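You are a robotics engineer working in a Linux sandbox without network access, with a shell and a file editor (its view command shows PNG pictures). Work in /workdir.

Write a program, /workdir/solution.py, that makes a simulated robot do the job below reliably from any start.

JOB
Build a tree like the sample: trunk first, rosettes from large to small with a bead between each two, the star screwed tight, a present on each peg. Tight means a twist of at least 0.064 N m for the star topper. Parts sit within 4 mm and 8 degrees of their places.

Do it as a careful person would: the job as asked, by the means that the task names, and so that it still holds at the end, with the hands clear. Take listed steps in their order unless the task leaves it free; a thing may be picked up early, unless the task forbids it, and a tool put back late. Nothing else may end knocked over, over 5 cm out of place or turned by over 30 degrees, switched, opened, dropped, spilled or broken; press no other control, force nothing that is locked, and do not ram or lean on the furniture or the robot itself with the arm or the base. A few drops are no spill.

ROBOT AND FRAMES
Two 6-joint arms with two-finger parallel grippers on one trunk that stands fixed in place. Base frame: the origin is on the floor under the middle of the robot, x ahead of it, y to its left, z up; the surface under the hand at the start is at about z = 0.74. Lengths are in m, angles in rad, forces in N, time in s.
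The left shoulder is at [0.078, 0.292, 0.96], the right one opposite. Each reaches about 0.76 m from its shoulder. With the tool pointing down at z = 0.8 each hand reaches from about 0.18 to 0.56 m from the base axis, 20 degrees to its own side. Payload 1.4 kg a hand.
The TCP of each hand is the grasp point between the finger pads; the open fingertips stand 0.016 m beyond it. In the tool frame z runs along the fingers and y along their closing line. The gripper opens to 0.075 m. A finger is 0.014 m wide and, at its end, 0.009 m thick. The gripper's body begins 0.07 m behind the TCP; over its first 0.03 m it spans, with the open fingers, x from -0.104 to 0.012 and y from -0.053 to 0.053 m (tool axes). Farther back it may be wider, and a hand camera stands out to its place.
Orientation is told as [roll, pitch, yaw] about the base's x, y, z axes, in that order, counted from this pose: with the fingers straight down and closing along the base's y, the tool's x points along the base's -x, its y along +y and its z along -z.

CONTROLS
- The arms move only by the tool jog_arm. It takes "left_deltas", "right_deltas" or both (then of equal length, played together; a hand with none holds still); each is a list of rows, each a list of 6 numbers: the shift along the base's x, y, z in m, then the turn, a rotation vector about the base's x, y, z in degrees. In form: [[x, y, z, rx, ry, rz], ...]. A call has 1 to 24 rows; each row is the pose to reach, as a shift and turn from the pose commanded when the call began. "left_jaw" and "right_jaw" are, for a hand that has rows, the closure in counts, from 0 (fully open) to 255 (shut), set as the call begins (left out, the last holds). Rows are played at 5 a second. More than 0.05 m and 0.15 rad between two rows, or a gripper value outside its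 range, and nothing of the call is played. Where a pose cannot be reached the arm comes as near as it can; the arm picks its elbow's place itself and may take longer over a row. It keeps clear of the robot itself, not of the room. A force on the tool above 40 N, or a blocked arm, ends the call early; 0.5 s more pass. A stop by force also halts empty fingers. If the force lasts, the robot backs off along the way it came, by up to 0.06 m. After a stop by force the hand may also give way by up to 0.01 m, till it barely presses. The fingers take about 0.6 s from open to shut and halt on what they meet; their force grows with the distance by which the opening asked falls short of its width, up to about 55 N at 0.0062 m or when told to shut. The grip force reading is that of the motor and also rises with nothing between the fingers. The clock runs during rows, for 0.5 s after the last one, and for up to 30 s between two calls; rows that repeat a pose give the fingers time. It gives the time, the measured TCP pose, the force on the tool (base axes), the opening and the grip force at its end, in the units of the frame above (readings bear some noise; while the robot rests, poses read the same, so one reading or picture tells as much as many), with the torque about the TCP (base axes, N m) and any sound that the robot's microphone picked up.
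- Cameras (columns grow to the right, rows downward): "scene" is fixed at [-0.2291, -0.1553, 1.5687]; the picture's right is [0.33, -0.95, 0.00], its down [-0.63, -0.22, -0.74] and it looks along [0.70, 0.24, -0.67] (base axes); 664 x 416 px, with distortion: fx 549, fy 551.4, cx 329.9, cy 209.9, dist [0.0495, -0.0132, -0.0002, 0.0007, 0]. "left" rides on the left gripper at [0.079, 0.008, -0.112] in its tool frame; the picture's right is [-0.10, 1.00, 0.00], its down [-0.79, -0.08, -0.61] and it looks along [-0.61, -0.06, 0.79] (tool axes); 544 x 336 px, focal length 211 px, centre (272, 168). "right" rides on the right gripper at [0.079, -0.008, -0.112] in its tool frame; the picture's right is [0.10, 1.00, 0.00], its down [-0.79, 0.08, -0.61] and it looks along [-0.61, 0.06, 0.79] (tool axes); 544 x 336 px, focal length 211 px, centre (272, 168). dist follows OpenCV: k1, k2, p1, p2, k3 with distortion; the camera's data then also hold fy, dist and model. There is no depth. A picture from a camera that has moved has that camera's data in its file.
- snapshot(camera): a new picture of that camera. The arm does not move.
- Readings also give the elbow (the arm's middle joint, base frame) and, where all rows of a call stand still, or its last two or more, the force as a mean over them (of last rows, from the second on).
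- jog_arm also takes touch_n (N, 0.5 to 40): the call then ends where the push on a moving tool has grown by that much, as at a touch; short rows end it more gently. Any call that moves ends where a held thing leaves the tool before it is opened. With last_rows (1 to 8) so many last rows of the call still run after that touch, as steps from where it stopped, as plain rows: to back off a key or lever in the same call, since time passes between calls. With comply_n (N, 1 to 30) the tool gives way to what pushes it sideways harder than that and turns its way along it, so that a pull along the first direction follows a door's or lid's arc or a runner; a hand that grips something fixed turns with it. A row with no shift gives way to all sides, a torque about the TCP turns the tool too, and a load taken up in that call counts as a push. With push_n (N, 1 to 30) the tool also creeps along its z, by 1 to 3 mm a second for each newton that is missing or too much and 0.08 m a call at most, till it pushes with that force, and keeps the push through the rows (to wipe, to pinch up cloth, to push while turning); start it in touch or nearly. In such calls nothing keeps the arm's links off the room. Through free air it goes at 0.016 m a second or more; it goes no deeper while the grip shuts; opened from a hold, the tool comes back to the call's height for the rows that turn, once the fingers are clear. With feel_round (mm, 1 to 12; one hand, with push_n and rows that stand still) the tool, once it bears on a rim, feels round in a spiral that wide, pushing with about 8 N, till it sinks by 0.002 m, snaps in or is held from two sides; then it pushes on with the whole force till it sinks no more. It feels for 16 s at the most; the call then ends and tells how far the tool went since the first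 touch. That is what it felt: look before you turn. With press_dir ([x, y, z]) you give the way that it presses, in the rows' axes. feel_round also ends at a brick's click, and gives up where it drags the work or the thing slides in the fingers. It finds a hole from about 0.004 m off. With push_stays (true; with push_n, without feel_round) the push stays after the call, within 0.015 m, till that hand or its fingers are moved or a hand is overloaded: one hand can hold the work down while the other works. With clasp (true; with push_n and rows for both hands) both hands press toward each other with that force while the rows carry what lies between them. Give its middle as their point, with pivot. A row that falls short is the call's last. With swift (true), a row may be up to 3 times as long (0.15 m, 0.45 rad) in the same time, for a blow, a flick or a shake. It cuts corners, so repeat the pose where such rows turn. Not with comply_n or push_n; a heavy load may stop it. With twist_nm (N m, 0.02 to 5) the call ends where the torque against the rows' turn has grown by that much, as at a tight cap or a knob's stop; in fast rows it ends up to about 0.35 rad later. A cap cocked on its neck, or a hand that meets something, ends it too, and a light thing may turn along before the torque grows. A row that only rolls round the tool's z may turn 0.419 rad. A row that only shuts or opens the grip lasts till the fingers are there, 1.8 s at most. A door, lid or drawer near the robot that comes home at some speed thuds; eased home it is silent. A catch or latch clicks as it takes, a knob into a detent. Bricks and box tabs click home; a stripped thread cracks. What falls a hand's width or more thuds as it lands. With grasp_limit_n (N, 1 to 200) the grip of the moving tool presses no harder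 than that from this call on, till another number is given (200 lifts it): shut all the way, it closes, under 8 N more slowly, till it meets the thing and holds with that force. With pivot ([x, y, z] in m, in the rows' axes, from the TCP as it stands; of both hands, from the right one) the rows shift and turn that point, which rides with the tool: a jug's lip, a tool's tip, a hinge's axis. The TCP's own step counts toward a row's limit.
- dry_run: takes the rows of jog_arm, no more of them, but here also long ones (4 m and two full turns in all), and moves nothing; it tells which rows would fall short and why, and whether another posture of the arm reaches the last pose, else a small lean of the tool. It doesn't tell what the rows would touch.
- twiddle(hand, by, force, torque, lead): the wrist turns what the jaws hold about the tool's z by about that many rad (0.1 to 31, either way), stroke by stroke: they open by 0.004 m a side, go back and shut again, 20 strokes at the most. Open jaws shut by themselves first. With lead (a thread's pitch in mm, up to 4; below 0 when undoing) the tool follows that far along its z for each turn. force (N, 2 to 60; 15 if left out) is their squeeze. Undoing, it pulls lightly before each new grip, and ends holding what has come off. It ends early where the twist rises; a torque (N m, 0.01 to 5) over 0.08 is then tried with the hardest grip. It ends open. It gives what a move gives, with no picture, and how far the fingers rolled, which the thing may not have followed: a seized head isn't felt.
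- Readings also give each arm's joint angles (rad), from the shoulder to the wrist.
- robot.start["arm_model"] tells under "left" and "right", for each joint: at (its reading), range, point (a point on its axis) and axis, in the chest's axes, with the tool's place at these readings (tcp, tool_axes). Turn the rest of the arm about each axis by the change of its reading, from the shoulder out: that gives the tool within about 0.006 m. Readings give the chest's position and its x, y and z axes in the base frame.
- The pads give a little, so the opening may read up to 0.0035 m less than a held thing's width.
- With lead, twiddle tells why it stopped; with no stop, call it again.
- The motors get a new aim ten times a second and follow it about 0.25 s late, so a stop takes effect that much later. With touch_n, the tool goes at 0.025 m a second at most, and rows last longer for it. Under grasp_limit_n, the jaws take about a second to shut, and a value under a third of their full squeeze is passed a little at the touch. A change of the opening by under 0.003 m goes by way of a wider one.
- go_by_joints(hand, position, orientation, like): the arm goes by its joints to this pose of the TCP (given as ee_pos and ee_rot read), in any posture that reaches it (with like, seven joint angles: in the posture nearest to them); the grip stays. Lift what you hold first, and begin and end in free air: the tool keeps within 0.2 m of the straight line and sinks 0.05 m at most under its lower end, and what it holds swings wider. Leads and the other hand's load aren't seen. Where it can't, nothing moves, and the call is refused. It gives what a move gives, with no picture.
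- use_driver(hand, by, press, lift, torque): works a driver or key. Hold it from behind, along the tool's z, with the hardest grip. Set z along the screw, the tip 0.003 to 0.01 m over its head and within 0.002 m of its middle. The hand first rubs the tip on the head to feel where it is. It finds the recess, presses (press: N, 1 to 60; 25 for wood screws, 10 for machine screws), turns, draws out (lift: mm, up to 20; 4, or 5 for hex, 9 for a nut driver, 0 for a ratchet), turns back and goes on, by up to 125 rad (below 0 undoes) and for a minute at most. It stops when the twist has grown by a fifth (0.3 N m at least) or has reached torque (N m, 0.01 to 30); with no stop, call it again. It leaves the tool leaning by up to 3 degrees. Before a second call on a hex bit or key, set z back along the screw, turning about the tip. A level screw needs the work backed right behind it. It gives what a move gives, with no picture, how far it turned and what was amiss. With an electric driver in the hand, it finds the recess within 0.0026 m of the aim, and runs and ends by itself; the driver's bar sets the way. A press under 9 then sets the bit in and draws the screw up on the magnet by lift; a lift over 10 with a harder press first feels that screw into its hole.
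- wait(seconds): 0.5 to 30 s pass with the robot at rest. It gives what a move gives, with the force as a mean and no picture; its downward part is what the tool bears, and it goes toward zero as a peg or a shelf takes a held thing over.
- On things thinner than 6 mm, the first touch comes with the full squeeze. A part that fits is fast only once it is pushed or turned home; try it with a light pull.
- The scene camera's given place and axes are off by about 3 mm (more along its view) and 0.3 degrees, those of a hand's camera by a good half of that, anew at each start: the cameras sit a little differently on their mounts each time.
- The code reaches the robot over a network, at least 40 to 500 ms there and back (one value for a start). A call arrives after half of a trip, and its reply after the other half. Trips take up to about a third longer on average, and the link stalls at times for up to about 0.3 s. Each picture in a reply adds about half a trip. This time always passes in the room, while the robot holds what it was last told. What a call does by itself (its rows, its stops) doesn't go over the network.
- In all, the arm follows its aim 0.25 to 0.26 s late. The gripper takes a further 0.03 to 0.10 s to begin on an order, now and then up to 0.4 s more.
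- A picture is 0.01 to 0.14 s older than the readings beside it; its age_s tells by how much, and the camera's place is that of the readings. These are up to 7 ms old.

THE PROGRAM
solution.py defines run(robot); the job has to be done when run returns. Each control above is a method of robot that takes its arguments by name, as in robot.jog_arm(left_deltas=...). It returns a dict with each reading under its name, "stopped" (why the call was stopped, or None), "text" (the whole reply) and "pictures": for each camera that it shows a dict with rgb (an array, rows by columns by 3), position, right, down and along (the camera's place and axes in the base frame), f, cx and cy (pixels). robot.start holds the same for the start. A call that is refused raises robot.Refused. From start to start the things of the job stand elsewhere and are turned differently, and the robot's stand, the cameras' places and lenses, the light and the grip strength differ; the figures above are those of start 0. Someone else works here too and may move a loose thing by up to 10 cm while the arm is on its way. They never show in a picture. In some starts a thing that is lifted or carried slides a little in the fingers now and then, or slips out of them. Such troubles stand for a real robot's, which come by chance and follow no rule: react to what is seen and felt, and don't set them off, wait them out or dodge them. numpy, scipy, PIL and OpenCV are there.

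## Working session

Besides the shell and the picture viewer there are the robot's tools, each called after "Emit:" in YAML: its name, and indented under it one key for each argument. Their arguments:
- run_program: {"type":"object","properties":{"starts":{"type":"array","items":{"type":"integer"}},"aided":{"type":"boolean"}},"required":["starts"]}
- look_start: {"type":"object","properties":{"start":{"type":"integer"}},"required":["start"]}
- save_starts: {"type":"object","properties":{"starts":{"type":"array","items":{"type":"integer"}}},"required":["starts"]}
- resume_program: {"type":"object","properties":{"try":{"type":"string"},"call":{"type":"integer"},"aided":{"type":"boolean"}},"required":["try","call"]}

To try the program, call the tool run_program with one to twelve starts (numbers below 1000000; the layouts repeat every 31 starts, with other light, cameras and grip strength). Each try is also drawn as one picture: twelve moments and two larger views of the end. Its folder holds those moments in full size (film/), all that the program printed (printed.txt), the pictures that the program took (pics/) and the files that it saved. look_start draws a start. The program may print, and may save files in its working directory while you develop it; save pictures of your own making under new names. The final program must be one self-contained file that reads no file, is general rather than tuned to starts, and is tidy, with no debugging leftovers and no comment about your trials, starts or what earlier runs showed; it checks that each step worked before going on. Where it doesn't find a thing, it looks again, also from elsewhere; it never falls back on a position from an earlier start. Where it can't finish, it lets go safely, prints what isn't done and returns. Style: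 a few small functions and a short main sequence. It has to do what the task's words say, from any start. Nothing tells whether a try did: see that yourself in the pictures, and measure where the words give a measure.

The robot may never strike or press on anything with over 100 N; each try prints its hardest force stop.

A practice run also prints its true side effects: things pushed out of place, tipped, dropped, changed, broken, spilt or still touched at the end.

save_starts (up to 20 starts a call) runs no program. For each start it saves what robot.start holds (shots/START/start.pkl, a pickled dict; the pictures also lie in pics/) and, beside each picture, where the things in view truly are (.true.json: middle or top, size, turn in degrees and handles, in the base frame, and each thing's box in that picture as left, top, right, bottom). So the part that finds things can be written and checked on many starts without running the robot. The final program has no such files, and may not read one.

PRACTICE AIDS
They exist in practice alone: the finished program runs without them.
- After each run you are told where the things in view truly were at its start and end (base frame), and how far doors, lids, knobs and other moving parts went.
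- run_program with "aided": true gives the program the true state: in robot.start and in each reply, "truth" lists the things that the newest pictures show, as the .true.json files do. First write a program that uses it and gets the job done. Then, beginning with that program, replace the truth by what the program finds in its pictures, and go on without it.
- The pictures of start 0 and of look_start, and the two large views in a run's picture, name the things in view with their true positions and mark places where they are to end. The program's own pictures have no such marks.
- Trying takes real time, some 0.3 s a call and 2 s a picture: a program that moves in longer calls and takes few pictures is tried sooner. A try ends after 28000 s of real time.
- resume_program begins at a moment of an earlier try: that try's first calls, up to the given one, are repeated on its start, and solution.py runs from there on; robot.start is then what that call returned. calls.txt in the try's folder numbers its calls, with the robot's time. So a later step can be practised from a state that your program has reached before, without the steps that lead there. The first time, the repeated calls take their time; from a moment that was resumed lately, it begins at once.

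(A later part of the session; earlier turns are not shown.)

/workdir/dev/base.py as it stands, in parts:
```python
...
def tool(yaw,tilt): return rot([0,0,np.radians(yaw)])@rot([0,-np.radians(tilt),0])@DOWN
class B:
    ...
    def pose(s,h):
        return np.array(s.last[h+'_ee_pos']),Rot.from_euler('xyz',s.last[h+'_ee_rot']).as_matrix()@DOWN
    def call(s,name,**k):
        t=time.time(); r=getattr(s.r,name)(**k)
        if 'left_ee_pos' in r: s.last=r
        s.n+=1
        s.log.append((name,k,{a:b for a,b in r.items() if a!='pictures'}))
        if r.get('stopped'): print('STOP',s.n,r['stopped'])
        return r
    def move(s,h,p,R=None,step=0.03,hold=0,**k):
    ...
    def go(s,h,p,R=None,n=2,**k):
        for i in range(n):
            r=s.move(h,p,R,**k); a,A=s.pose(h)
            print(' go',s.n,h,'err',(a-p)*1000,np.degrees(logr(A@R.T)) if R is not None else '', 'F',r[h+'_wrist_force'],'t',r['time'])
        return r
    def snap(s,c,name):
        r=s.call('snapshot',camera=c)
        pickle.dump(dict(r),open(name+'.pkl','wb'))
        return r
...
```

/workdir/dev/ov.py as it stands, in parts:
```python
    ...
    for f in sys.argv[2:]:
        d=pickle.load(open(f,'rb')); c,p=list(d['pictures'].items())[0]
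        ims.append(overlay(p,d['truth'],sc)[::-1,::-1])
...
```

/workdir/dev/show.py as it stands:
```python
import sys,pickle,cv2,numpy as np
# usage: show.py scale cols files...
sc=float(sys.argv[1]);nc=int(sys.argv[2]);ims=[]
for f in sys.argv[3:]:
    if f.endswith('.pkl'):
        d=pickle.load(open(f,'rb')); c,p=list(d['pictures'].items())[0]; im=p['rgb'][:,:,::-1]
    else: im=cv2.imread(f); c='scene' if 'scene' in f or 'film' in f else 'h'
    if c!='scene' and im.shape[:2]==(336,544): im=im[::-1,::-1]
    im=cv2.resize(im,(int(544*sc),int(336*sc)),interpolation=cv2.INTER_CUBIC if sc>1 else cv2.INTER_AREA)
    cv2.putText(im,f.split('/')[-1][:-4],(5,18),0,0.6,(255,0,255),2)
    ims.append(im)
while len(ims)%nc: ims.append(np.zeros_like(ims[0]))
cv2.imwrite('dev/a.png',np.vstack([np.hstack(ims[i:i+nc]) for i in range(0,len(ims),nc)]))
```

View /workdir/dev/a.png

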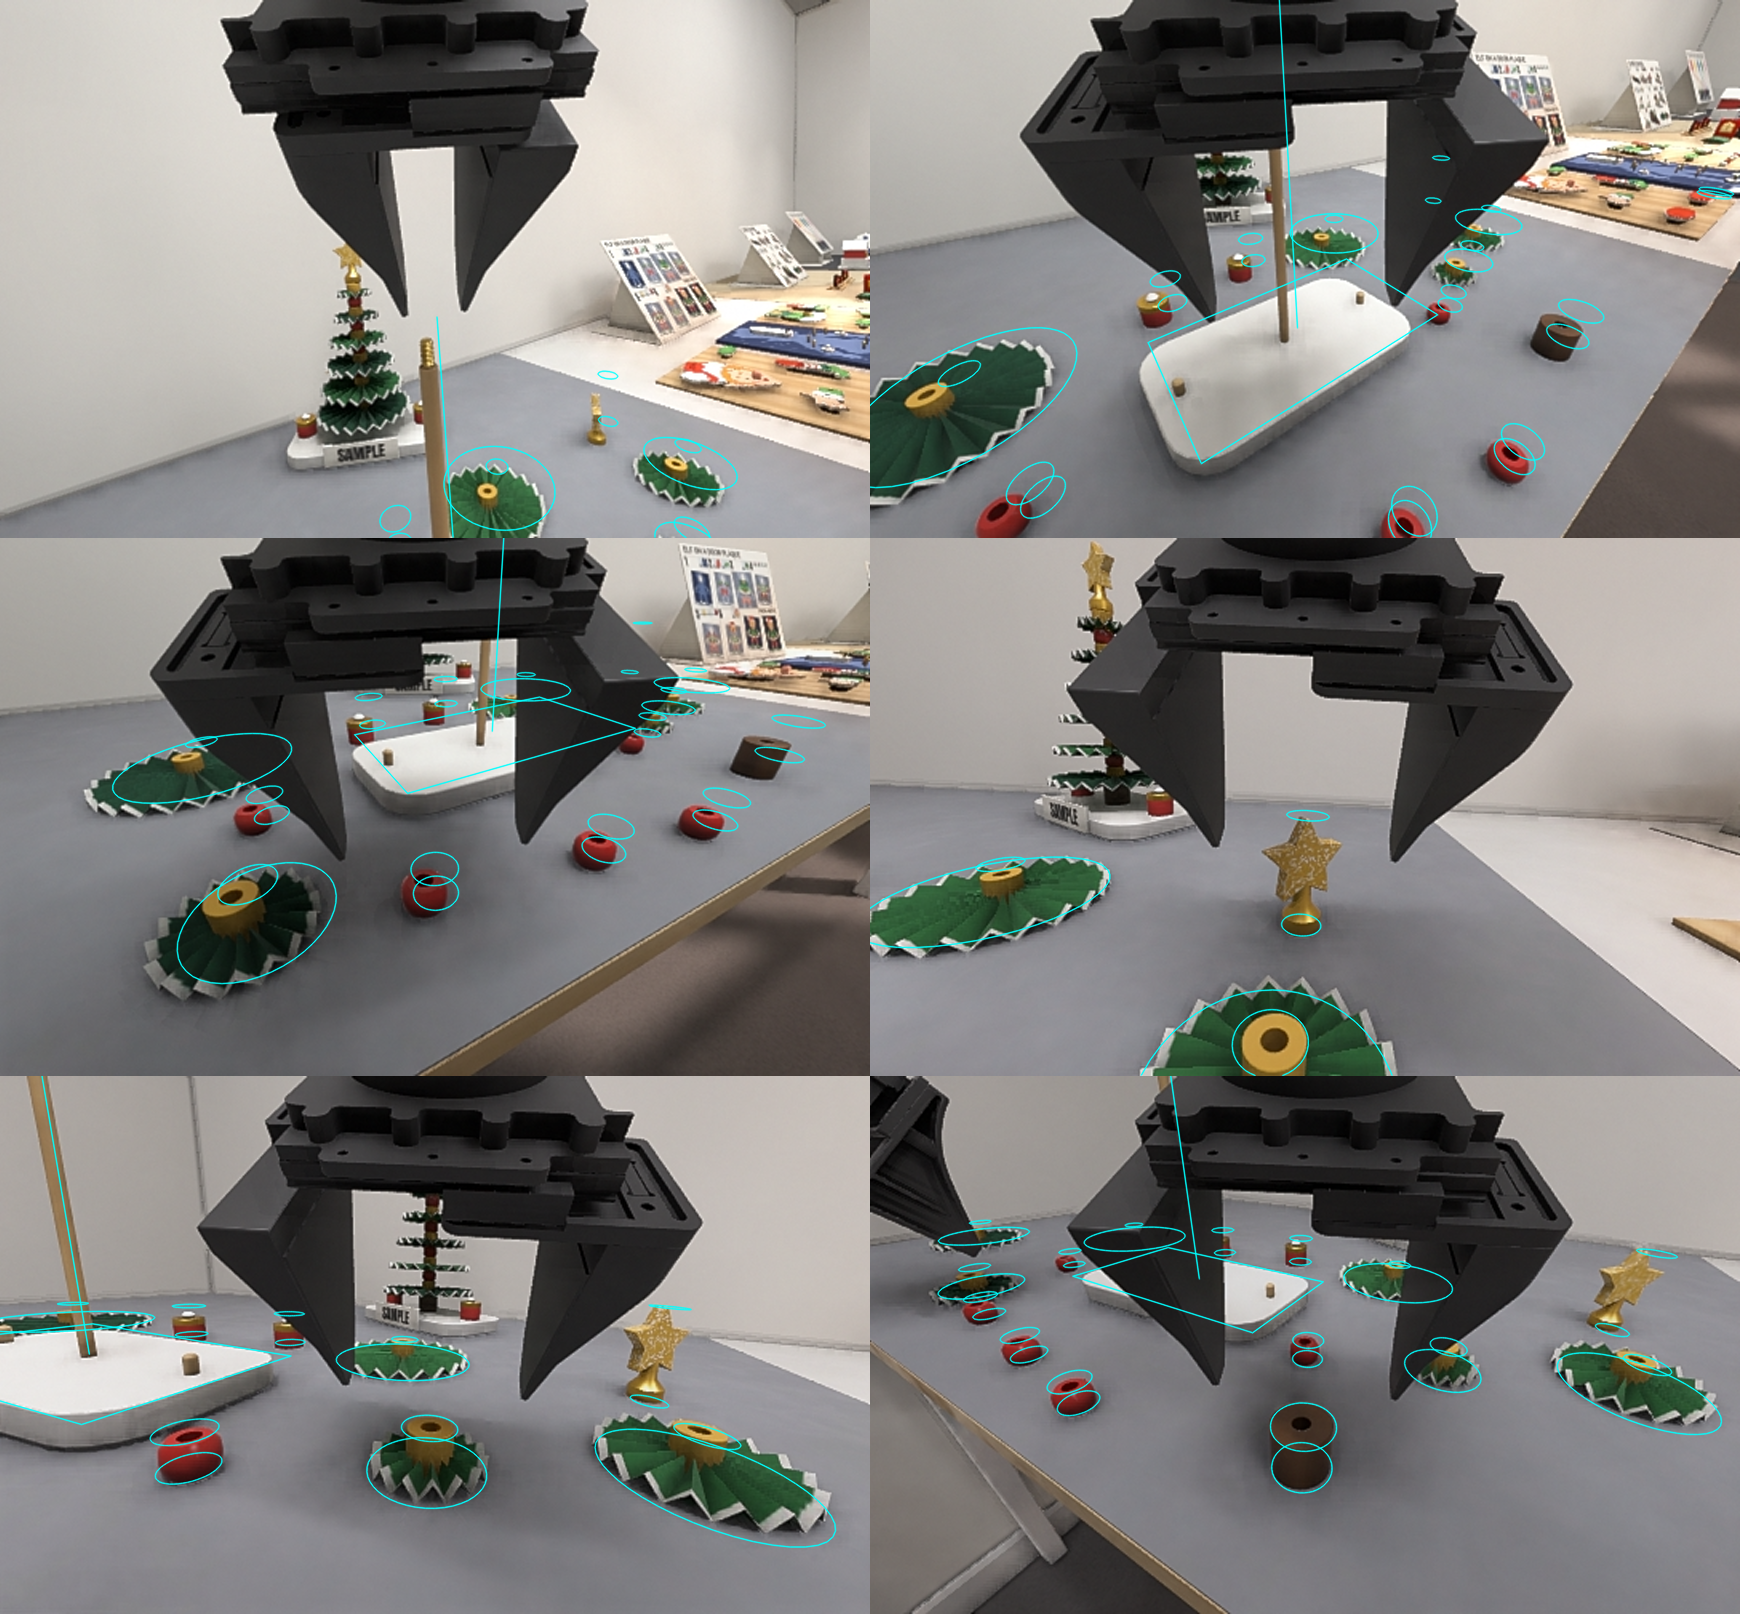

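```bash
cd /workdir; cat > dev/zoom.py <<'E'
import sys,pickle,cv2,numpy as np
# zoom.py half scale cols file:u:v ...   (u,v in upright picture)
h=int(sys.argv[1]);sc=int(sys.argv[2]);nc=int(sys.argv[3]);ims=[]
for a in sys.argv[4:]:
    f,u,v=a.split(':');u=int(u);v=int(v)
    im=list(pickle.load(open(f,'rb'))['pictures'].values())[0]['rgb'][:,:,::-1] if f.endswith('pkl') else cv2.imread(f)
    if im.shape[0]==336: im=im[::-1,::-1]
    im=np.pad(im,((h,h),(h,h),(0,0)))[v:v+2*h,u:u+2*h]
    im=cv2.resize(im,None,fx=sc,fy=sc,interpolation=cv2.INTER_NEAREST)
    cv2.putText(im,f.split('/')[-1][:-4],(5,18),0,0.6,(255,0,255),2); ims.append(im)
while len(ims)%nc: ims.append(np.zeros_like(ims[0]))
cv2.imwrite('dev/a.png',np.vstack([np.hstack(ims[i:i+nc]) for i in range(0,len(ims),nc)]))
E
R=runs/003_start0; python3 dev/zoom.py 40 7 3 $R/a2.pkl:267:220 $R/a5.pkl:273:250 $R/a5.pkl:400:250 $R/a6.pkl:270:210 $R/a6.pkl:160:150 $R/a6.pkl:150:35 $R/a8.pkl:270:230 $R/a6.pkl:252:310 $R/a7.pkl:100:170
```

```text
(no output)
```

View /workdir/dev/a.png

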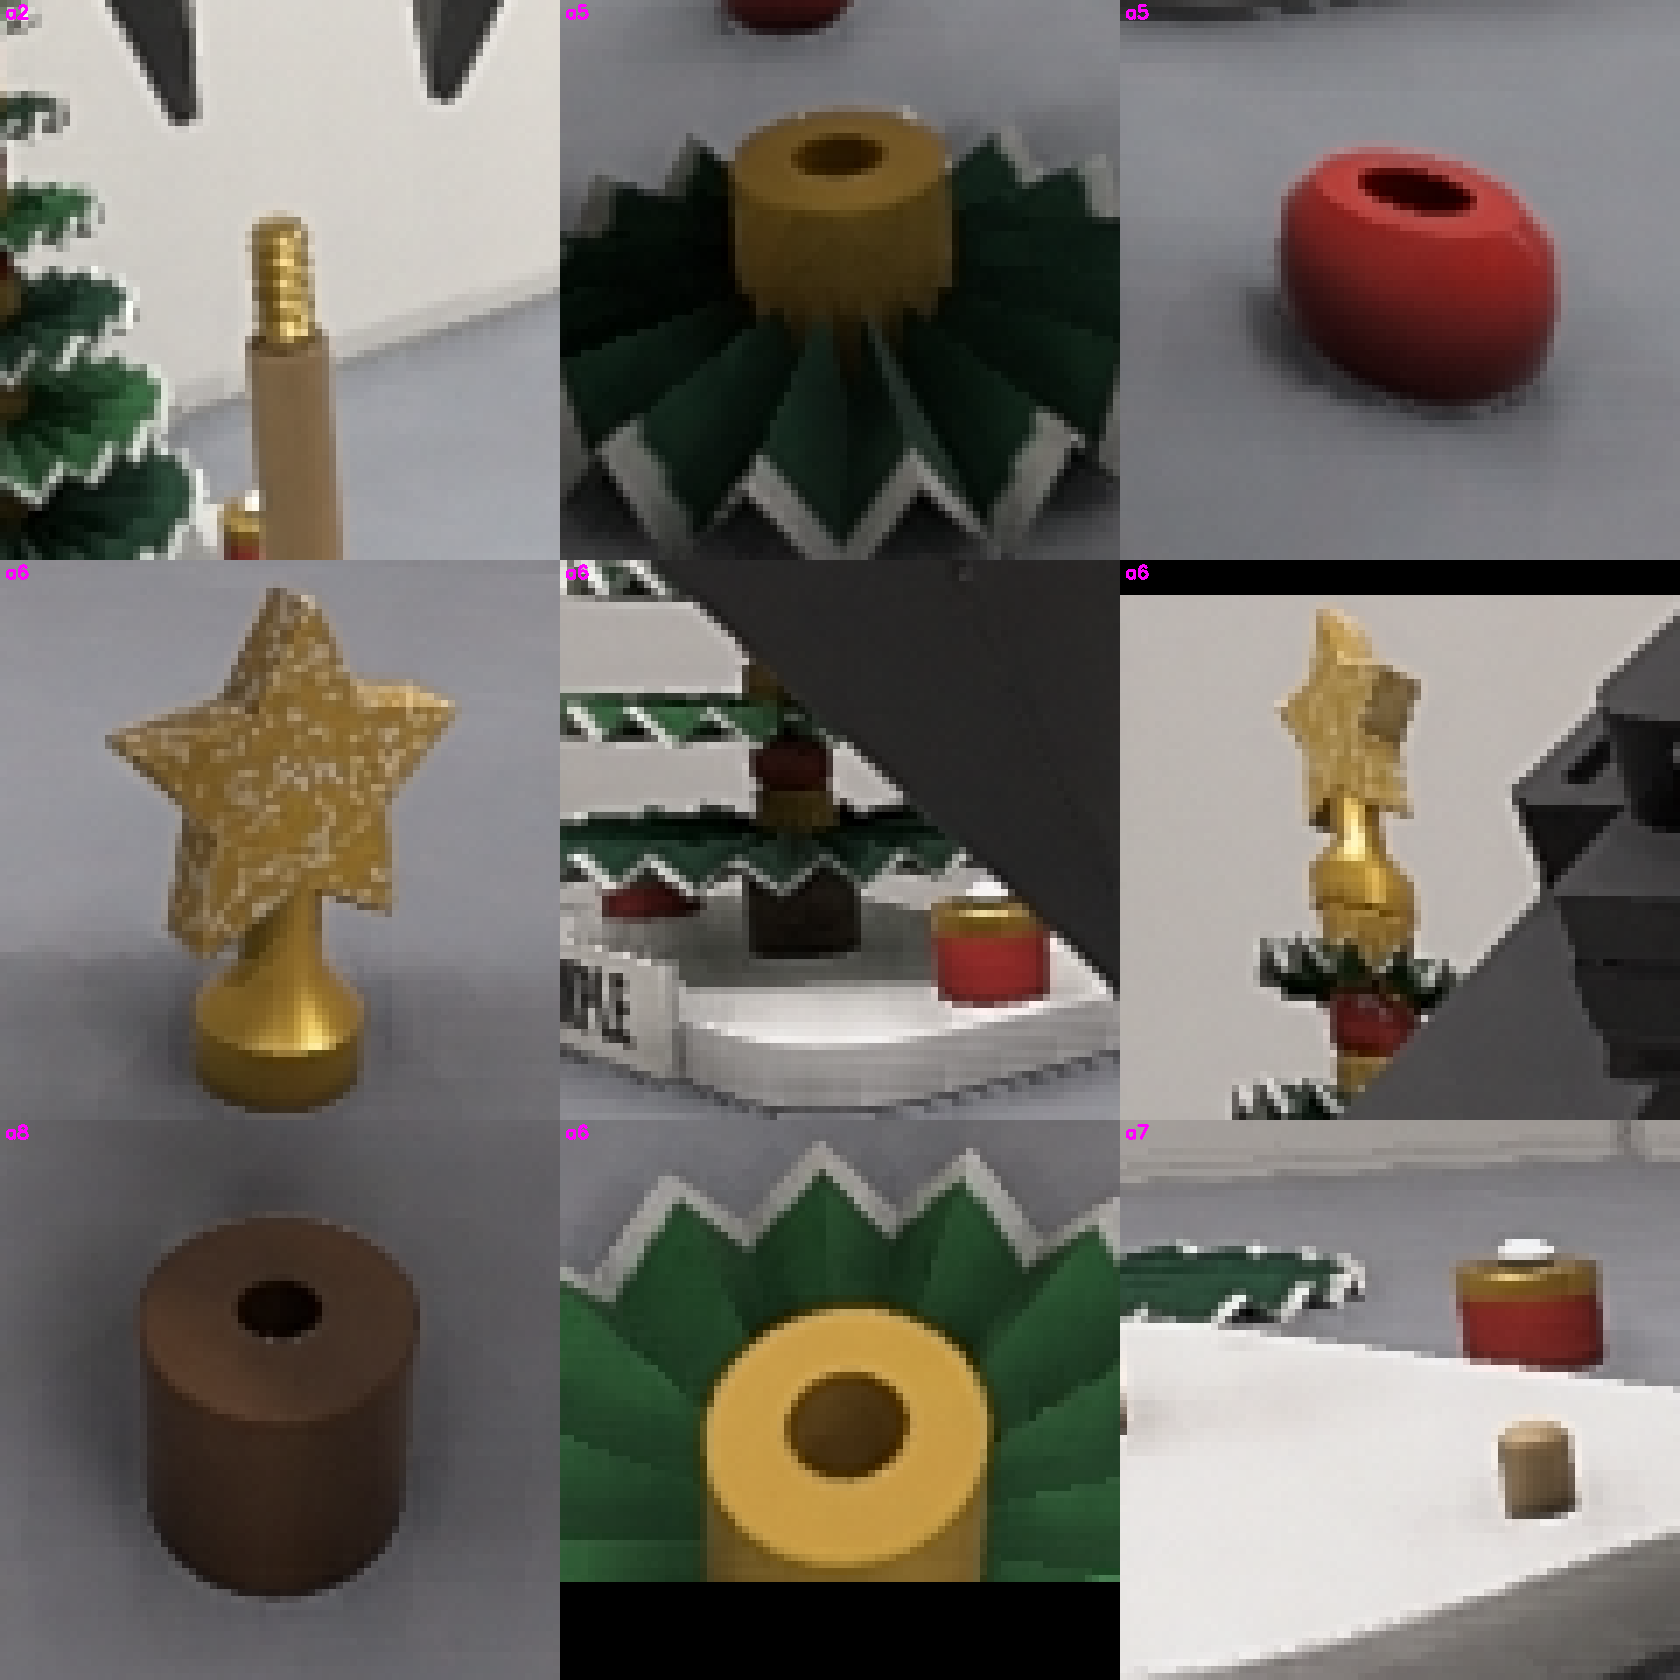

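```bash
cd /workdir
cat > dev/e2.py <<'E'
def find(b,name,near):
    c=[t for t in b.last['truth'] if t['name']==name]
    return min(c,key=lambda t:np.linalg.norm(np.array(t['centre'])-near))
def run(robot):
    b=B(robot)
    rod=np.array([0.489,0.07,0.9955])
    h='right'
    b.go('left',[0.30,0.3,1.0],tool(-30,45),n=1)
    P=np.array([0.362,-0.124,0.758]); R=tool(30,45)
    b.go(h,[0.3,-0.2,0.9],R,n=1)
    b.go(h,P+[0,0,0.05],R,n=2)
    b.go(h,P-0.006*R[:,2],R,n=2,step=0.01); b.snap(h,'a0')
    r=b.move(h,b.pose(h)[0],jaw=255,hold=5,grasp_limit_n=15); print(r[h+'_gripper_width'],r[h+'_grip_force'],find(b,'tree trunk',P)); b.snap(h,'a1')
    b.go(h,P+[0,0,0.27],R,n=1); print(find(b,'tree trunk',P))
    R=tool(41,45)
    b.go(h,rod+[0,0,0.03],R,n=2)
    for i in range(4):
        t=find(b,'tree trunk',rod); print(t)
        b.go(h,b.pose(h)[0]+rod+[0,0,0.018]-t['centre'],R,n=1)
    b.go('left',rod+0.13*np.array([-np.cos(.8),np.sin(.8),0]),tool(-45,50),n=1)
    b.snap(h,'a2'); b.snap('left','a3')
    for i in range(14):
        r=b.call('jog_arm',right_deltas=[[0,0,-0.002,0,0,0],[0,0,-0.004,0,0,0]])
        t=find(b,'tree trunk',rod);s=find(b,'tree stand',rod)
        print(b.pose(h)[0],r[h+'_wrist_force'],t['centre'],t['tilt'],s['centre'],s['tilt'])
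        if r[h+'_wrist_force'][2]>10: break
    b.snap(h,'a4'); b.snap('left','a5')
    r=b.move(h,b.pose(h)[0],jaw=100,hold=5); print(r['text'][-300:],find(b,'tree trunk',rod))
    b.snap('left','a6')
    b.go(h,b.pose(h)[0]-0.1*np.array([.75,.66,0]),R,n=1)
    b.go(h,[0.35,-0.2,0.95],tool(20,30),n=1)
    b.go('left',[0.489,0.21,0.82],tool(-30,20),n=1,jaw=255)
    b.go('left',[0.489,0.21,0.765],tool(-30,20),n=2)
    for i in range(12):
        r=b.call('jog_arm',left_deltas=[[0,-0.002,0,0,0,0],[0,-0.004,0,0,0,0]])
        s=find(b,'tree stand',rod)
        print(b.pose('left')[0],r['left_wrist_force'],s['centre'],s['tilt'])
    b.go('left',[0.45,0.25,0.9],tool(-30,20),n=1)
    pickle.dump(b.log,open('log.pkl','wb'))
E
cat dev/base.py dev/e2.py > solution.py
```

```text
(no output)
```

Emit:
run_program:
  starts: [0]
  aided: true

```text
start 0: the program ran to its end; ended at 61 s after 55 calls; force stops 0; side effects: none; picture: runs/004_start0/film.png
truly, at the start (base frame, m): tree stand middle [0.489, 0.07, 0.868], turned -88.0 degrees; tree trunk middle [0.362, -0.124, 0.754], turned -62.0 degrees; paper rosette middle [0.59, 0.304, 0.749], turned -72.0 degrees; spacer bead middle [0.469, 0.258, 0.748], turned -96.0 degrees; paper rosette middle [0.642, -0.086, 0.749], turned -96.0 degrees; spacer bead middle [0.356, 0.189, 0.748], turned 107.0 degrees; paper rosette middle [0.47, 0.486, 0.749], turned -123.0 degrees; spacer bead middle [0.342, 0.093, 0.748], turned -99.0 degrees; paper rosette middle [0.536, -0.283, 0.749], turned 65.0 degrees; spacer bead middle [0.446, -0.079, 0.748], turned -61.0 degrees; paper rosette middle [0.382, 0.267, 0.749], turned -103.0 degrees; spacer bead middle [0.331, 0.013, 0.748], turned -93.0 degrees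; paper rosette middle [0.487, -0.167, 0.749], turned -94.0 degrees; round present middle [0.61, 0.146, 0.755], turned -51.0 degrees; round present middle [0.637, 0.041, 0.755], turned 43.0 degrees; star topper middle [0.634, -0.286, 0.774], turned 124.0 degrees
truly, at the end (base frame, m): tree stand middle [0.488, 0.069, 0.868], turned -87.0 degrees; tree trunk middle [0.489, 0.069, 0.774], turned -49.0 degrees; paper rosette middle [0.59, 0.304, 0.749], turned -72.0 degrees; spacer bead middle [0.469, 0.258, 0.748], turned -96.0 degrees; paper rosette middle [0.642, -0.086, 0.749], turned -96.0 degrees; spacer bead middle [0.356, 0.189, 0.748], turned 107.0 degrees; paper rosette middle [0.47, 0.486, 0.749], turned -123.0 degrees; spacer bead middle [0.342, 0.093, 0.748], turned -99.0 degrees; paper rosette middle [0.536, -0.283, 0.749], turned 65.0 degrees; spacer bead middle [0.446, -0.079, 0.748], turned -61.0 degrees; paper rosette middle [0.382, 0.267, 0.749], turned -103.0 degrees; spacer bead middle [0.331, 0.013, 0.748], turned -93.0 degrees; paper rosette middle [0.487, -0.167, 0.749], turned -94.0 degrees; round present middle [0.61, 0.146, 0.755], turned -51.0 degrees; round present middle [0.637, 0.041, 0.755], turned 43.0 degrees; star topper middle [0.634, -0.286, 0.774], turned 124.0 degrees
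0.868] 0
[0.4855 0.0672 1.0085] [0.8, 0.5, 2.3] [0.489, 0.072, 0.998] 0 [0.489, 0.07, 0.868] 0
[0.486  0.0669 1.0079] [0.4, -0.3, 3.8] [0.489, 0.071, 0.998] 1 [0.489, 0.07, 0.868] 0
[0.4855 0.0675 1.0081] [1.4, 2.0, 3.8] [0.49, 0.071, 0.998] 1 [0.49, 0.07, 0.868] 0
[0.4869 0.0675 1.0071] [-0.8, -1.5, 5.1] [0.491, 0.071, 0.998] 1 [0.49, 0.07, 0.868] 0
[0.4871 0.0671 1.0065] [-0.6, -2.0, 4.2] [0.491, 0.071, 0.998] 1 [0.49, 0.07, 0.868] 0
[0.4881 0.0691 1.0064] [1.8, -0.1, 5.2] [0.492, 0.072, 0.998] 5 [0.49, 0.07, 0.868] 0
[0.4868 0.0677 0.9931] [-1.2, -0.6, 1.7] [0.49, 0.071, 0.984] 6 [0.49, 0.07, 0.868] 0
[0.4875 0.0674 0.9917] [-1.1, -0.3, 3.0] [0.491, 0.071, 0.983] 6 [0.49, 0.07, 0.868] 0
[0.489  0.0678 0.9898] [-0.8, -0.9, 5.2] [0.492, 0.071, 0.981] 6 [0.491, 0.07, 0.868] 1
force: 0.1
right_joint angles: [0.709, 0.581, 0.0, 1.216, 0.515, 1.569, -0.005]
right_elbow: [0.1855, -0.1927, 1.1808]
right joints allow a turn about the tool's z of: [2.094, -2.094]
chest position: [0.0001, 0.0002, 0.9598]
chest axes: [[1.0, 0.0, 0.0], [0.0, 1.0, 0.0], [0.0, 0.0, 1.0]]
heard: thud {'name': 'tree trunk', 'centre': [0.49, 0.07, 0.774], 'size': [0.03, 0.03, 0.028], 'yaw': -50.0, 'tilt': 0, 'foot_top_z': [0.76, 0.788]}
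 go 38 right err [ -0.8   2.  -18.6] [-1.4952  1.4631  0.0366] F [2.7, 1.5, 0.1] t 42.1
 go 39 right err [ 1.5 -1.1  1.4] [ 0.2185 -0.3108  0.0538] F [1.3, 1.2, 1.2] t 44.3
 go 40 left err [-0.2 -2.6  1.3] [ 0.0262 -0.276  -0.3077] F [-3.0, 0.4, -0.2] t 46.3
 go 41 left err [-0.6 -1.2  2.8] [ 0.1883 -0.1045 -0.0019] F [-0.8, -0.4, 2.0] t 47.2
 go 42 left err [-1.1  1.3 -0.9] [0.0508 0.3054 0.3392] F [-1.2, 0.4, 0.3] t 48.0
[0.4897 0.21   0.7645] [-0.9, -0.2, -0.1] [0.489, 0.07, 0.868] 0
[0.4904 0.2063 0.7646] [-0.6, -0.5, -0.5] [0.489, 0.07, 0.868] 0
[0.4896 0.2027 0.7647] [-0.8, 0.2, 0.6] [0.489, 0.07, 0.868] 0
[0.4897 0.1995 0.7637] [-0.3, 0.5, 0.8] [0.489, 0.07, 0.868] 0
[0.4912 0.1959 0.7642] [0.6, -0.2, -0.5] [0.489, 0.07, 0.868] 0
[0.4911 0.1918 0.7648] [-0.4, -0.3, 0.1] [0.489, 0.07, 0.868] 0
[0.4909 0.19   0.7644] [0.7, 0.5, 0.5] [0.489, 0.07, 0.868] 0
[0.4906 0.1893 0.7643] [0.5, 1.7, 0.8] [0.489, 0.07, 0.868] 0
[0.4907 0.189  0.7646] [-1.3, 2.5, 0.8] [0.489, 0.07, 0.868] 0
[0.4909 0.1884 0.7648] [-1.6, 3.4, 1.3] [0.489, 0.07, 0.868] 0
[0.4904 0.1878 0.7649] [-2.9, 3.6, 1.3] [0.489, 0.07, 0.868] 0
[0.4905 0.1875 0.7653] [-1.1, 4.0, 1.8] [0.489, 0.07, 0.868] 0
 go 55 left err [  0.1 -22.8  -4.7] [-3.2203  0.2124 -1.1747] F [2.8, -1.5, 0.1] t 61.4
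```

```bash
cd /workdir; head -32 runs/004_start0/printed.txt | cut -c1-220; python3 dev/show.py 1.5 2 runs/004_start0/a[0-5].pkl
```

```text
 go 1 left err [ 1.8 -0.8  1.1] [0.1542 0.2681 0.2062] F [0.4, -0.5, 0.9] t 2.2
 go 2 right err [2.1 0.  3.2] [ 0.046  -0.0794  0.1949] F [0.7, -1.5, 0.5] t 4.6
 go 3 right err [-0.3 -0.1 -0.2] [ 0.0173 -0.0298  0.1376] F [-1.0, -1.3, 0.6] t 6.1
 go 4 right err [-1.1 -0.1 -1.8] [-0.1187  0.2885 -0.2804] F [-0.2, 0.3, 0.7] t 6.9
 go 5 right err [-1.0258 -0.2787  0.3574] [ 0.1159 -0.0393 -0.2397] F [0.9, 0.3, 1.1] t 8.5
 go 6 right err [-1.2258  0.4213 -1.2426] [0.0587 0.0603 0.2186] F [-0.3, -0.6, 0.4] t 9.2
0.0295 12.4 {'name': 'tree trunk', 'centre': [0.363, -0.124, 0.754], 'size': [0.03, 0.03, 0.028], 'yaw': -63.0, 'tilt': 0, 'foot_top_z': [0.74, 0.768]}
 go 10 right err [ 1.   1.3 -2.9] [-0.0848  0.3083  0.2757] F [-0.6, -0.4, -0.6] t 16.8
{'name': 'tree trunk', 'centre': [0.367, -0.12, 1.016], 'size': [0.03, 0.03, 0.028], 'yaw': -63.0, 'tilt': 0, 'foot_top_z': [1.002, 1.031]}
 go 11 right err [ 0.9 -4.6  1.4] [ 0.1552 -0.3656 -0.6138] F [3.3, 2.2, 1.8] t 19.0
 go 12 right err [-0.9 -0.2  1. ] [-0.015   0.0172 -0.0335] F [-1.2, -1.2, -1.2] t 19.8
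{'name': 'tree trunk', 'centre': [0.493, 0.073, 1.016], 'size': [0.03, 0.03, 0.028], 'yaw': -52.0, 'tilt': 1, 'foot_top_z': [1.002, 1.031]}
 go 13 right err [ 1.7  1.3 -3.8] [-0.391   0.4496  0.0238] F [3.3, 3.8, 1.3] t 20.6
{'name': 'tree trunk', 'centre': [0.491, 0.071, 1.009], 'size': [0.03, 0.03, 0.028], 'yaw': -52.0, 'tilt': 1, 'foot_top_z': [0.994, 1.023]}
 go 14 right err [-1.2  0.3  0.1] [-0.015   0.0172  0.1384] F [3.5, 3.2, 1.1] t 21.3
{'name': 'tree trunk', 'centre': [0.487, 0.071, 1.014], 'size': [0.03, 0.03, 0.028], 'yaw': -52.0, 'tilt': 1, 'foot_top_z': [0.999, 1.028]}
 go 15 right err [-1.9  0.9 -0.6] [ 0.0227 -0.026   0.1957] F [0.5, -1.0, -0.4] t 22.1
{'name': 'tree trunk', 'centre': [0.487, 0.071, 1.013], 'size': [0.03, 0.03, 0.028], 'yaw': -52.0, 'tilt': 1, 'foot_top_z': [0.999, 1.027]}
 go 16 right err [-1.3  0.1  0.5] [-0.0008 -0.1224 -0.    ] F [-0.1, -0.4, -0.1] t 22.8
 go 17 left err [-2.7281  1.1437 -3.7   ] [-0.2651 -0.005  -0.3115] F [-2.6, -0.2, -1.6] t 24.6
[0.4849 0.0674 1.0263] [0.8, -0.8, -0.2] [0.488, 0.072, 1.016] 0 [0.489, 0.07, 0.868] 0
[0.484  0.0687 1.0199] [0.4, -0.4, 0.5] [0.488, 0.072, 1.01] 0 [0.489, 0.07, 0.868] 0
[0.4856 0.0676 1.0187] [0.0, 0.0, 1.4] [0.489, 0.072, 1.009] 0 [0.489, 0.07, 0.868] 0
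[0.4856 0.0675 1.0187] [0.2, -0.7, 2.3] [0.489, 0.072, 1.009] 1 [0.489, 0.07, 0.868] 0
[0.4847 0.0665 1.012 ] [0.1, -0.5, 0.0] [0.488, 0.071, 1.002] 0 [0.489, 0.07, 0.868] 0
[0.4855 0.0672 1.0085] [0.8, 0.5, 2.3] [0.489, 0.072, 0.998] 0 [0.489, 0.07, 0.868] 0
[0.486  0.0669 1.0079] [0.4, -0.3, 3.8] [0.489, 0.071, 0.998] 1 [0.489, 0.07, 0.868] 0
[0.4855 0.0675 1.0081] [1.4, 2.0, 3.8] [0.49, 0.071, 0.998] 1 [0.49, 0.07, 0.868] 0
[0.4869 0.0675 1.0071] [-0.8, -1.5, 5.1] [0.491, 0.071, 0.998] 1 [0.49, 0.07, 0.868] 0
[0.4871 0.0671 1.0065] [-0.6, -2.0, 4.2] [0.491, 0.071, 0.998] 1 [0.49, 0.07, 0.868] 0
[0.4881 0.0691 1.0064] [1.8, -0.1, 5.2] [0.492, 0.072, 0.998] 5 [0.49, 0.07, 0.868] 0
[0.4868 0.0677 0.9931] [-1.2, -0.6, 1.7] [0.49, 0.071, 0.984] 6 [0.49, 0.07, 0.868] 0
```

View /workdir/dev/a.png

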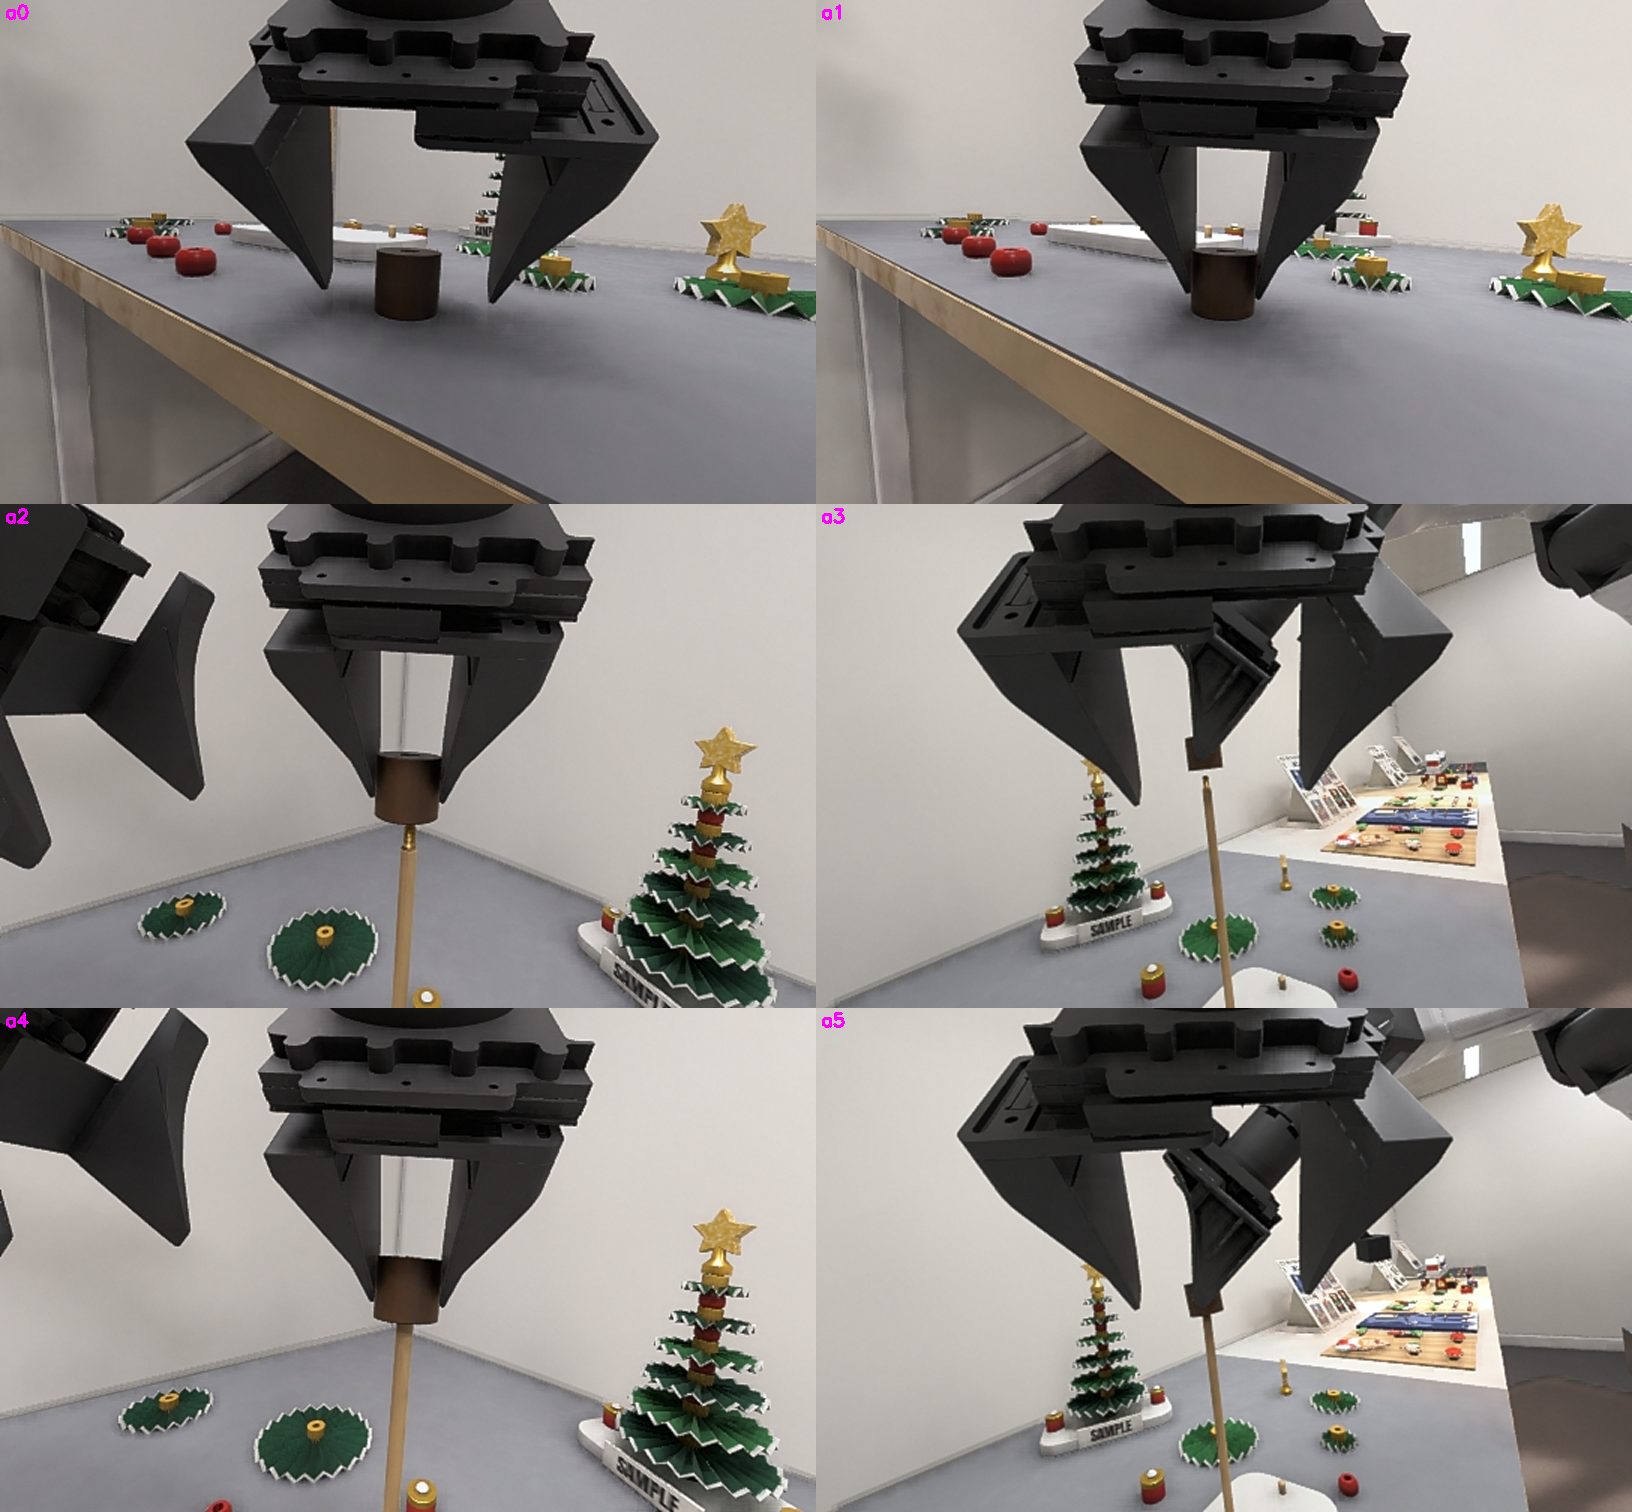

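```bash
cd /workdir
cat > dev/e3.py <<'E'
def find(b,name):
    return [t for t in b.last['truth'] if t['name']==name][0]
def st(b,h='right'):
    t=find(b,'star topper');s=find(b,'tree stand');r=b.last
    print(b.n,b.pose(h)[0],r[h+'_wrist_force'],r[h+'_wrist_torque'],r[h+'_gripper_width'],'star',t['centre'],t['foot_top_z'],t['yaw'],t['tilt'],'stand',s['centre'],s['yaw'],s['tilt'],r.get('heard'))
def run(robot):
    b=B(robot)
    rod=np.array([0.489,0.07,0.9955])
    h='right'
    b.go('left',[0.30,0.3,1.0],tool(-30,45),n=1)
    P=np.array([0.633,-0.286,0.787]); R=tool(-56,55)
    b.go(h,[0.45,-0.25,0.92],tool(-20,45),n=1)
    b.go(h,P+[0,0,0.07],R,n=2)
    b.go(h,P-0.003*R[:,2],R,n=2,step=0.01); b.snap(h,'a0')
    r=b.move(h,b.pose(h)[0],jaw=255,hold=5,grasp_limit_n=15); st(b); b.snap(h,'a1')
    b.go(h,[0.55,-0.2,1.06],R,n=1); st(b)
    R=tool(76,55)
    b.go(h,[0.45,-0.05,1.07],tool(41,55),n=1); st(b)
    b.go(h,rod+[0,0,0.07],R,n=2)
    for i in range(6):
        t=find(b,'star topper'); st(b)
        b.go(h,b.pose(h)[0]+rod+[0,0,0.039]-t['centre'],R,n=1,hold=2)
    b.go('left',rod+0.15*np.array([-np.cos(.5),np.sin(.5),0]),tool(-30,50),n=1)
    b.snap(h,'a2'); b.snap('left','a3')
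    for i in range(8):
        r=b.call('jog_arm',right_deltas=[[0,0,-0.001,0,0,0],[0,0,-0.002,0,0,0]]); st(b)
    b.snap(h,'a4'); b.snap('left','a5')
    b.go('left',[0.30,0.3,1.0],tool(-30,45),n=1)
    c=np.array(find(b,'star topper')['centre'])
    for i in range(7):
        pv=c-b.pose(h)[0]
        r=b.call('jog_arm',right_deltas=[[0,0,0,0,0,-5],[0,0,0,0,0,-10]],pivot=pv.tolist()); st(b)
    r=b.move(h,b.pose(h)[0],jaw=0,hold=5); st(b)
    b.snap(h,'a6')
    b.go(h,[0.4,-0.1,1.03],tool(30,45),n=1,hold=3); st(b)
    rng=np.random.default_rng(0)
    for amp in [0.0005,0.001,0.002,0.005]:
      for i in range(5):
        d=rng.normal(size=3);d*=amp/np.linalg.norm(d); p0=b.pose(h)[0]
        b.call('jog_arm',right_deltas=[list(d)+[0,0,0]]); p1=b.pose(h)[0]
        b.call('wait',seconds=1.0); print('step',d*1000,(p1-p0)*1000,(b.pose(h)[0]-p0)*1000)
    pickle.dump(b.log,open('log.pkl','wb'))
E
cat dev/base.py dev/e3.py > solution.py
```

```text
(no output)
```

Emit:
run_program:
  starts: [0]
  aided: true

```text
start 0: the program ran to its end; ended at 102 s after 83 calls; force stops 0; side effects: none; picture: runs/005_start0/film.png
truly, at the start (base frame, m): tree stand middle [0.489, 0.07, 0.868], turned -88.0 degrees; tree trunk middle [0.362, -0.124, 0.754], turned -62.0 degrees; paper rosette middle [0.59, 0.304, 0.749], turned -72.0 degrees; spacer bead middle [0.469, 0.258, 0.748], turned -96.0 degrees; paper rosette middle [0.642, -0.086, 0.749], turned -96.0 degrees; spacer bead middle [0.356, 0.189, 0.748], turned 107.0 degrees; paper rosette middle [0.47, 0.486, 0.749], turned -123.0 degrees; spacer bead middle [0.342, 0.093, 0.748], turned -99.0 degrees; paper rosette middle [0.536, -0.283, 0.749], turned 65.0 degrees; spacer bead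 middle [0.446, -0.079, 0.748], turned -61.0 degrees; paper rosette middle [0.382, 0.267, 0.749], turned -103.0 degrees; spacer bead middle [0.331, 0.013, 0.748], turned -93.0 degrees; paper rosette middle [0.487, -0.167, 0.749], turned -94.0 degrees; round present middle [0.61, 0.146, 0.755], turned -51.0 degrees; round present middle [0.637, 0.041, 0.755], turned 43.0 degrees; star topper middle [0.634, -0.286, 0.774], turned 124.0 degrees
truly, at the end (base frame, m): tree stand middle [0.489, 0.07, 0.868], turned -88.0 degrees; tree trunk middle [0.362, -0.124, 0.754], turned -62.0 degrees; paper rosette middle [0.59, 0.304, 0.749], turned -72.0 degrees; spacer bead middle [0.469, 0.258, 0.748], turned -96.0 degrees; paper rosette middle [0.642, -0.086, 0.749], turned -96.0 degrees; spacer bead middle [0.356, 0.189, 0.748], turned 107.0 degrees; paper rosette middle [0.47, 0.486, 0.749], turned -123.0 degrees; spacer bead middle [0.342, 0.093, 0.748], turned -99.0 degrees; paper rosette middle [0.536, -0.283, 0.749], turned 65.0 degrees; spacer bead middle [0.446, -0.079, 0.748], turned -61.0 degrees; paper rosette middle [0.382, 0.267, 0.749], turned -103.0 degrees; spacer bead middle [0.331, 0.013, 0.748], turned -93.0 degrees; paper rosette middle [0.487, -0.167, 0.749], turned -94.0 degrees; round present middle [0.61, 0.146, 0.755], turned -51.0 degrees; round present middle [0.637, 0.041, 0.755], turned 43.0 degrees; star topper middle [0.489, 0.07, 1.025], turned -151.0 degrees
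 [0.991, 1.06] -123.0 0 stand [0.49, 0.07, 0.868] -88.0 0 None
36 [0.4913 0.0712 1.0427] [1.4, 2.8, 4.0] [-0.15, 0.04, 0.06] 0.0099 star [0.49, 0.07, 1.025] [0.991, 1.06] -133.0 0 stand [0.49, 0.07, 0.868] -88.0 0 None
37 [0.4922 0.0698 1.0421] [-2.0, -1.5, -0.2] [0.0, -0.1, 0.03] 0.0099 star [0.491, 0.07, 1.025] [0.991, 1.06] -143.0 0 stand [0.49, 0.07, 0.868] -88.0 0 None
38 [0.492  0.0703 1.0421] [-3.1, -4.2, -1.3] [-0.01, -0.08, 0.07] 0.0099 star [0.491, 0.07, 1.025] [0.991, 1.06] -153.0 0 stand [0.49, 0.07, 0.868] -88.0 0 None
39 [0.4922 0.069  1.0423] [-1.8, -2.0, 0.1] [-0.1, -0.11, -0.02] 0.01 star [0.491, 0.07, 1.025] [0.991, 1.06] -163.0 0 stand [0.49, 0.07, 0.868] -88.0 0 None
40 [0.4904 0.0686 1.0424] [0.4, 0.0, 1.7] [-0.13, 0.0, 0.05] 0.01 star [0.489, 0.07, 1.025] [0.99, 1.059] -173.0 0 stand [0.489, 0.07, 0.868] -88.0 0 None
41 [0.4908 0.0668 1.0354] [0.5, 1.0, 0.2] [-0.03, -0.01, -0.01] 0.0748 star [0.489, 0.07, 1.025] [0.99, 1.059] -173.0 0 stand [0.489, 0.07, 0.868] -88.0 0 None
 go 43 right err [3.  0.2 1.7] [-0.1102  0.0291 -0.4018] F [0.9, 0.1, 0.2] t 55.7
43 [ 0.403  -0.0998  1.0317] [0.9, 0.1, 0.2] [0.0, 0.0, 0.01] 0.0748 star [0.489, 0.07, 1.025] [0.99, 1.059] -151.0 0 stand [0.489, 0.07, 0.868] -88.0 0 None
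step [ 0.0944 -0.0992  0.4809] [-0.1  0.  -0.1] [-0.1  0.  -0.1]
step [ 0.0801 -0.4091  0.2761] [0. 0. 0.] [ 0.  -0.1 -0.1]
step [ 0.3708  0.2693 -0.2001] [-0.1  0.3  0. ] [-0.2  0.3 -0.1]
step [-0.4484 -0.2208  0.0146] [-0.1  0.2  0. ] [-0.1  0.1  0. ]
step [-0.4392 -0.0413 -0.2354] [ 0.   0.  -0.1] [ 0.   0.  -0.1]
step [-0.7583 -0.5636 -0.3276] [-1.9 -1.5 -2.6] [-1.9 -1.5 -2.7]
step [ 0.3649  0.9241 -0.1139] [-0.1  0.3 -0.1] [-0.1  0.4  0. ]
step [ 0.876  -0.4264  0.2253] [0. 0. 0.] [0. 0. 0.]
step [ 0.7697  0.0801 -0.6334] [ 0.5 -0.1  0. ] [ 0.5 -0.1  0.1]
step [-0.8758 -0.4349  0.2092] [0.2 0.5 0.4] [0.2 0.5 0.4]
step [-1.9355 -0.401  -0.3052] [-0.6 -0.1 -0.7] [-0.7 -0.1 -0.7]
step [1.5865 0.6297 1.0424] [ 0.6 -0.9  0.2] [ 0.6 -0.9  0.2]
step [-1.2708 -0.2519  1.5237] [-0.6  1.   0.1] [-0.2  0.5  0.1]
step [ 1.2086 -1.0189  1.2252] [ 0.3 -1.4  0.5] [ 0.3 -1.3  0.6]
step [1.7052 0.9899 0.3351] [1.4 0.8 3.8] [1.4 0.8 3.9]
step [-0.6372  2.9597  3.9792] [0.5 2.2 3.9] [0.5 2.2 4. ]
step [3.9877 2.9108 0.791 ] [3.9 3.9 1.2] [3.9 3.8 1.3]
step [-4.3934 -0.0162  2.3869] [-3.2  1.5  0.7] [-3.2  1.5  0.6]
step [-4.5542  1.3967  1.5195] [-5.4  1.   2.2] [-5.4  1.   2. ]
step [ 2.2827 -3.8833 -2.1701] [ 1.  -3.3 -3.5] [ 0.9 -3.3 -3.3]
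```

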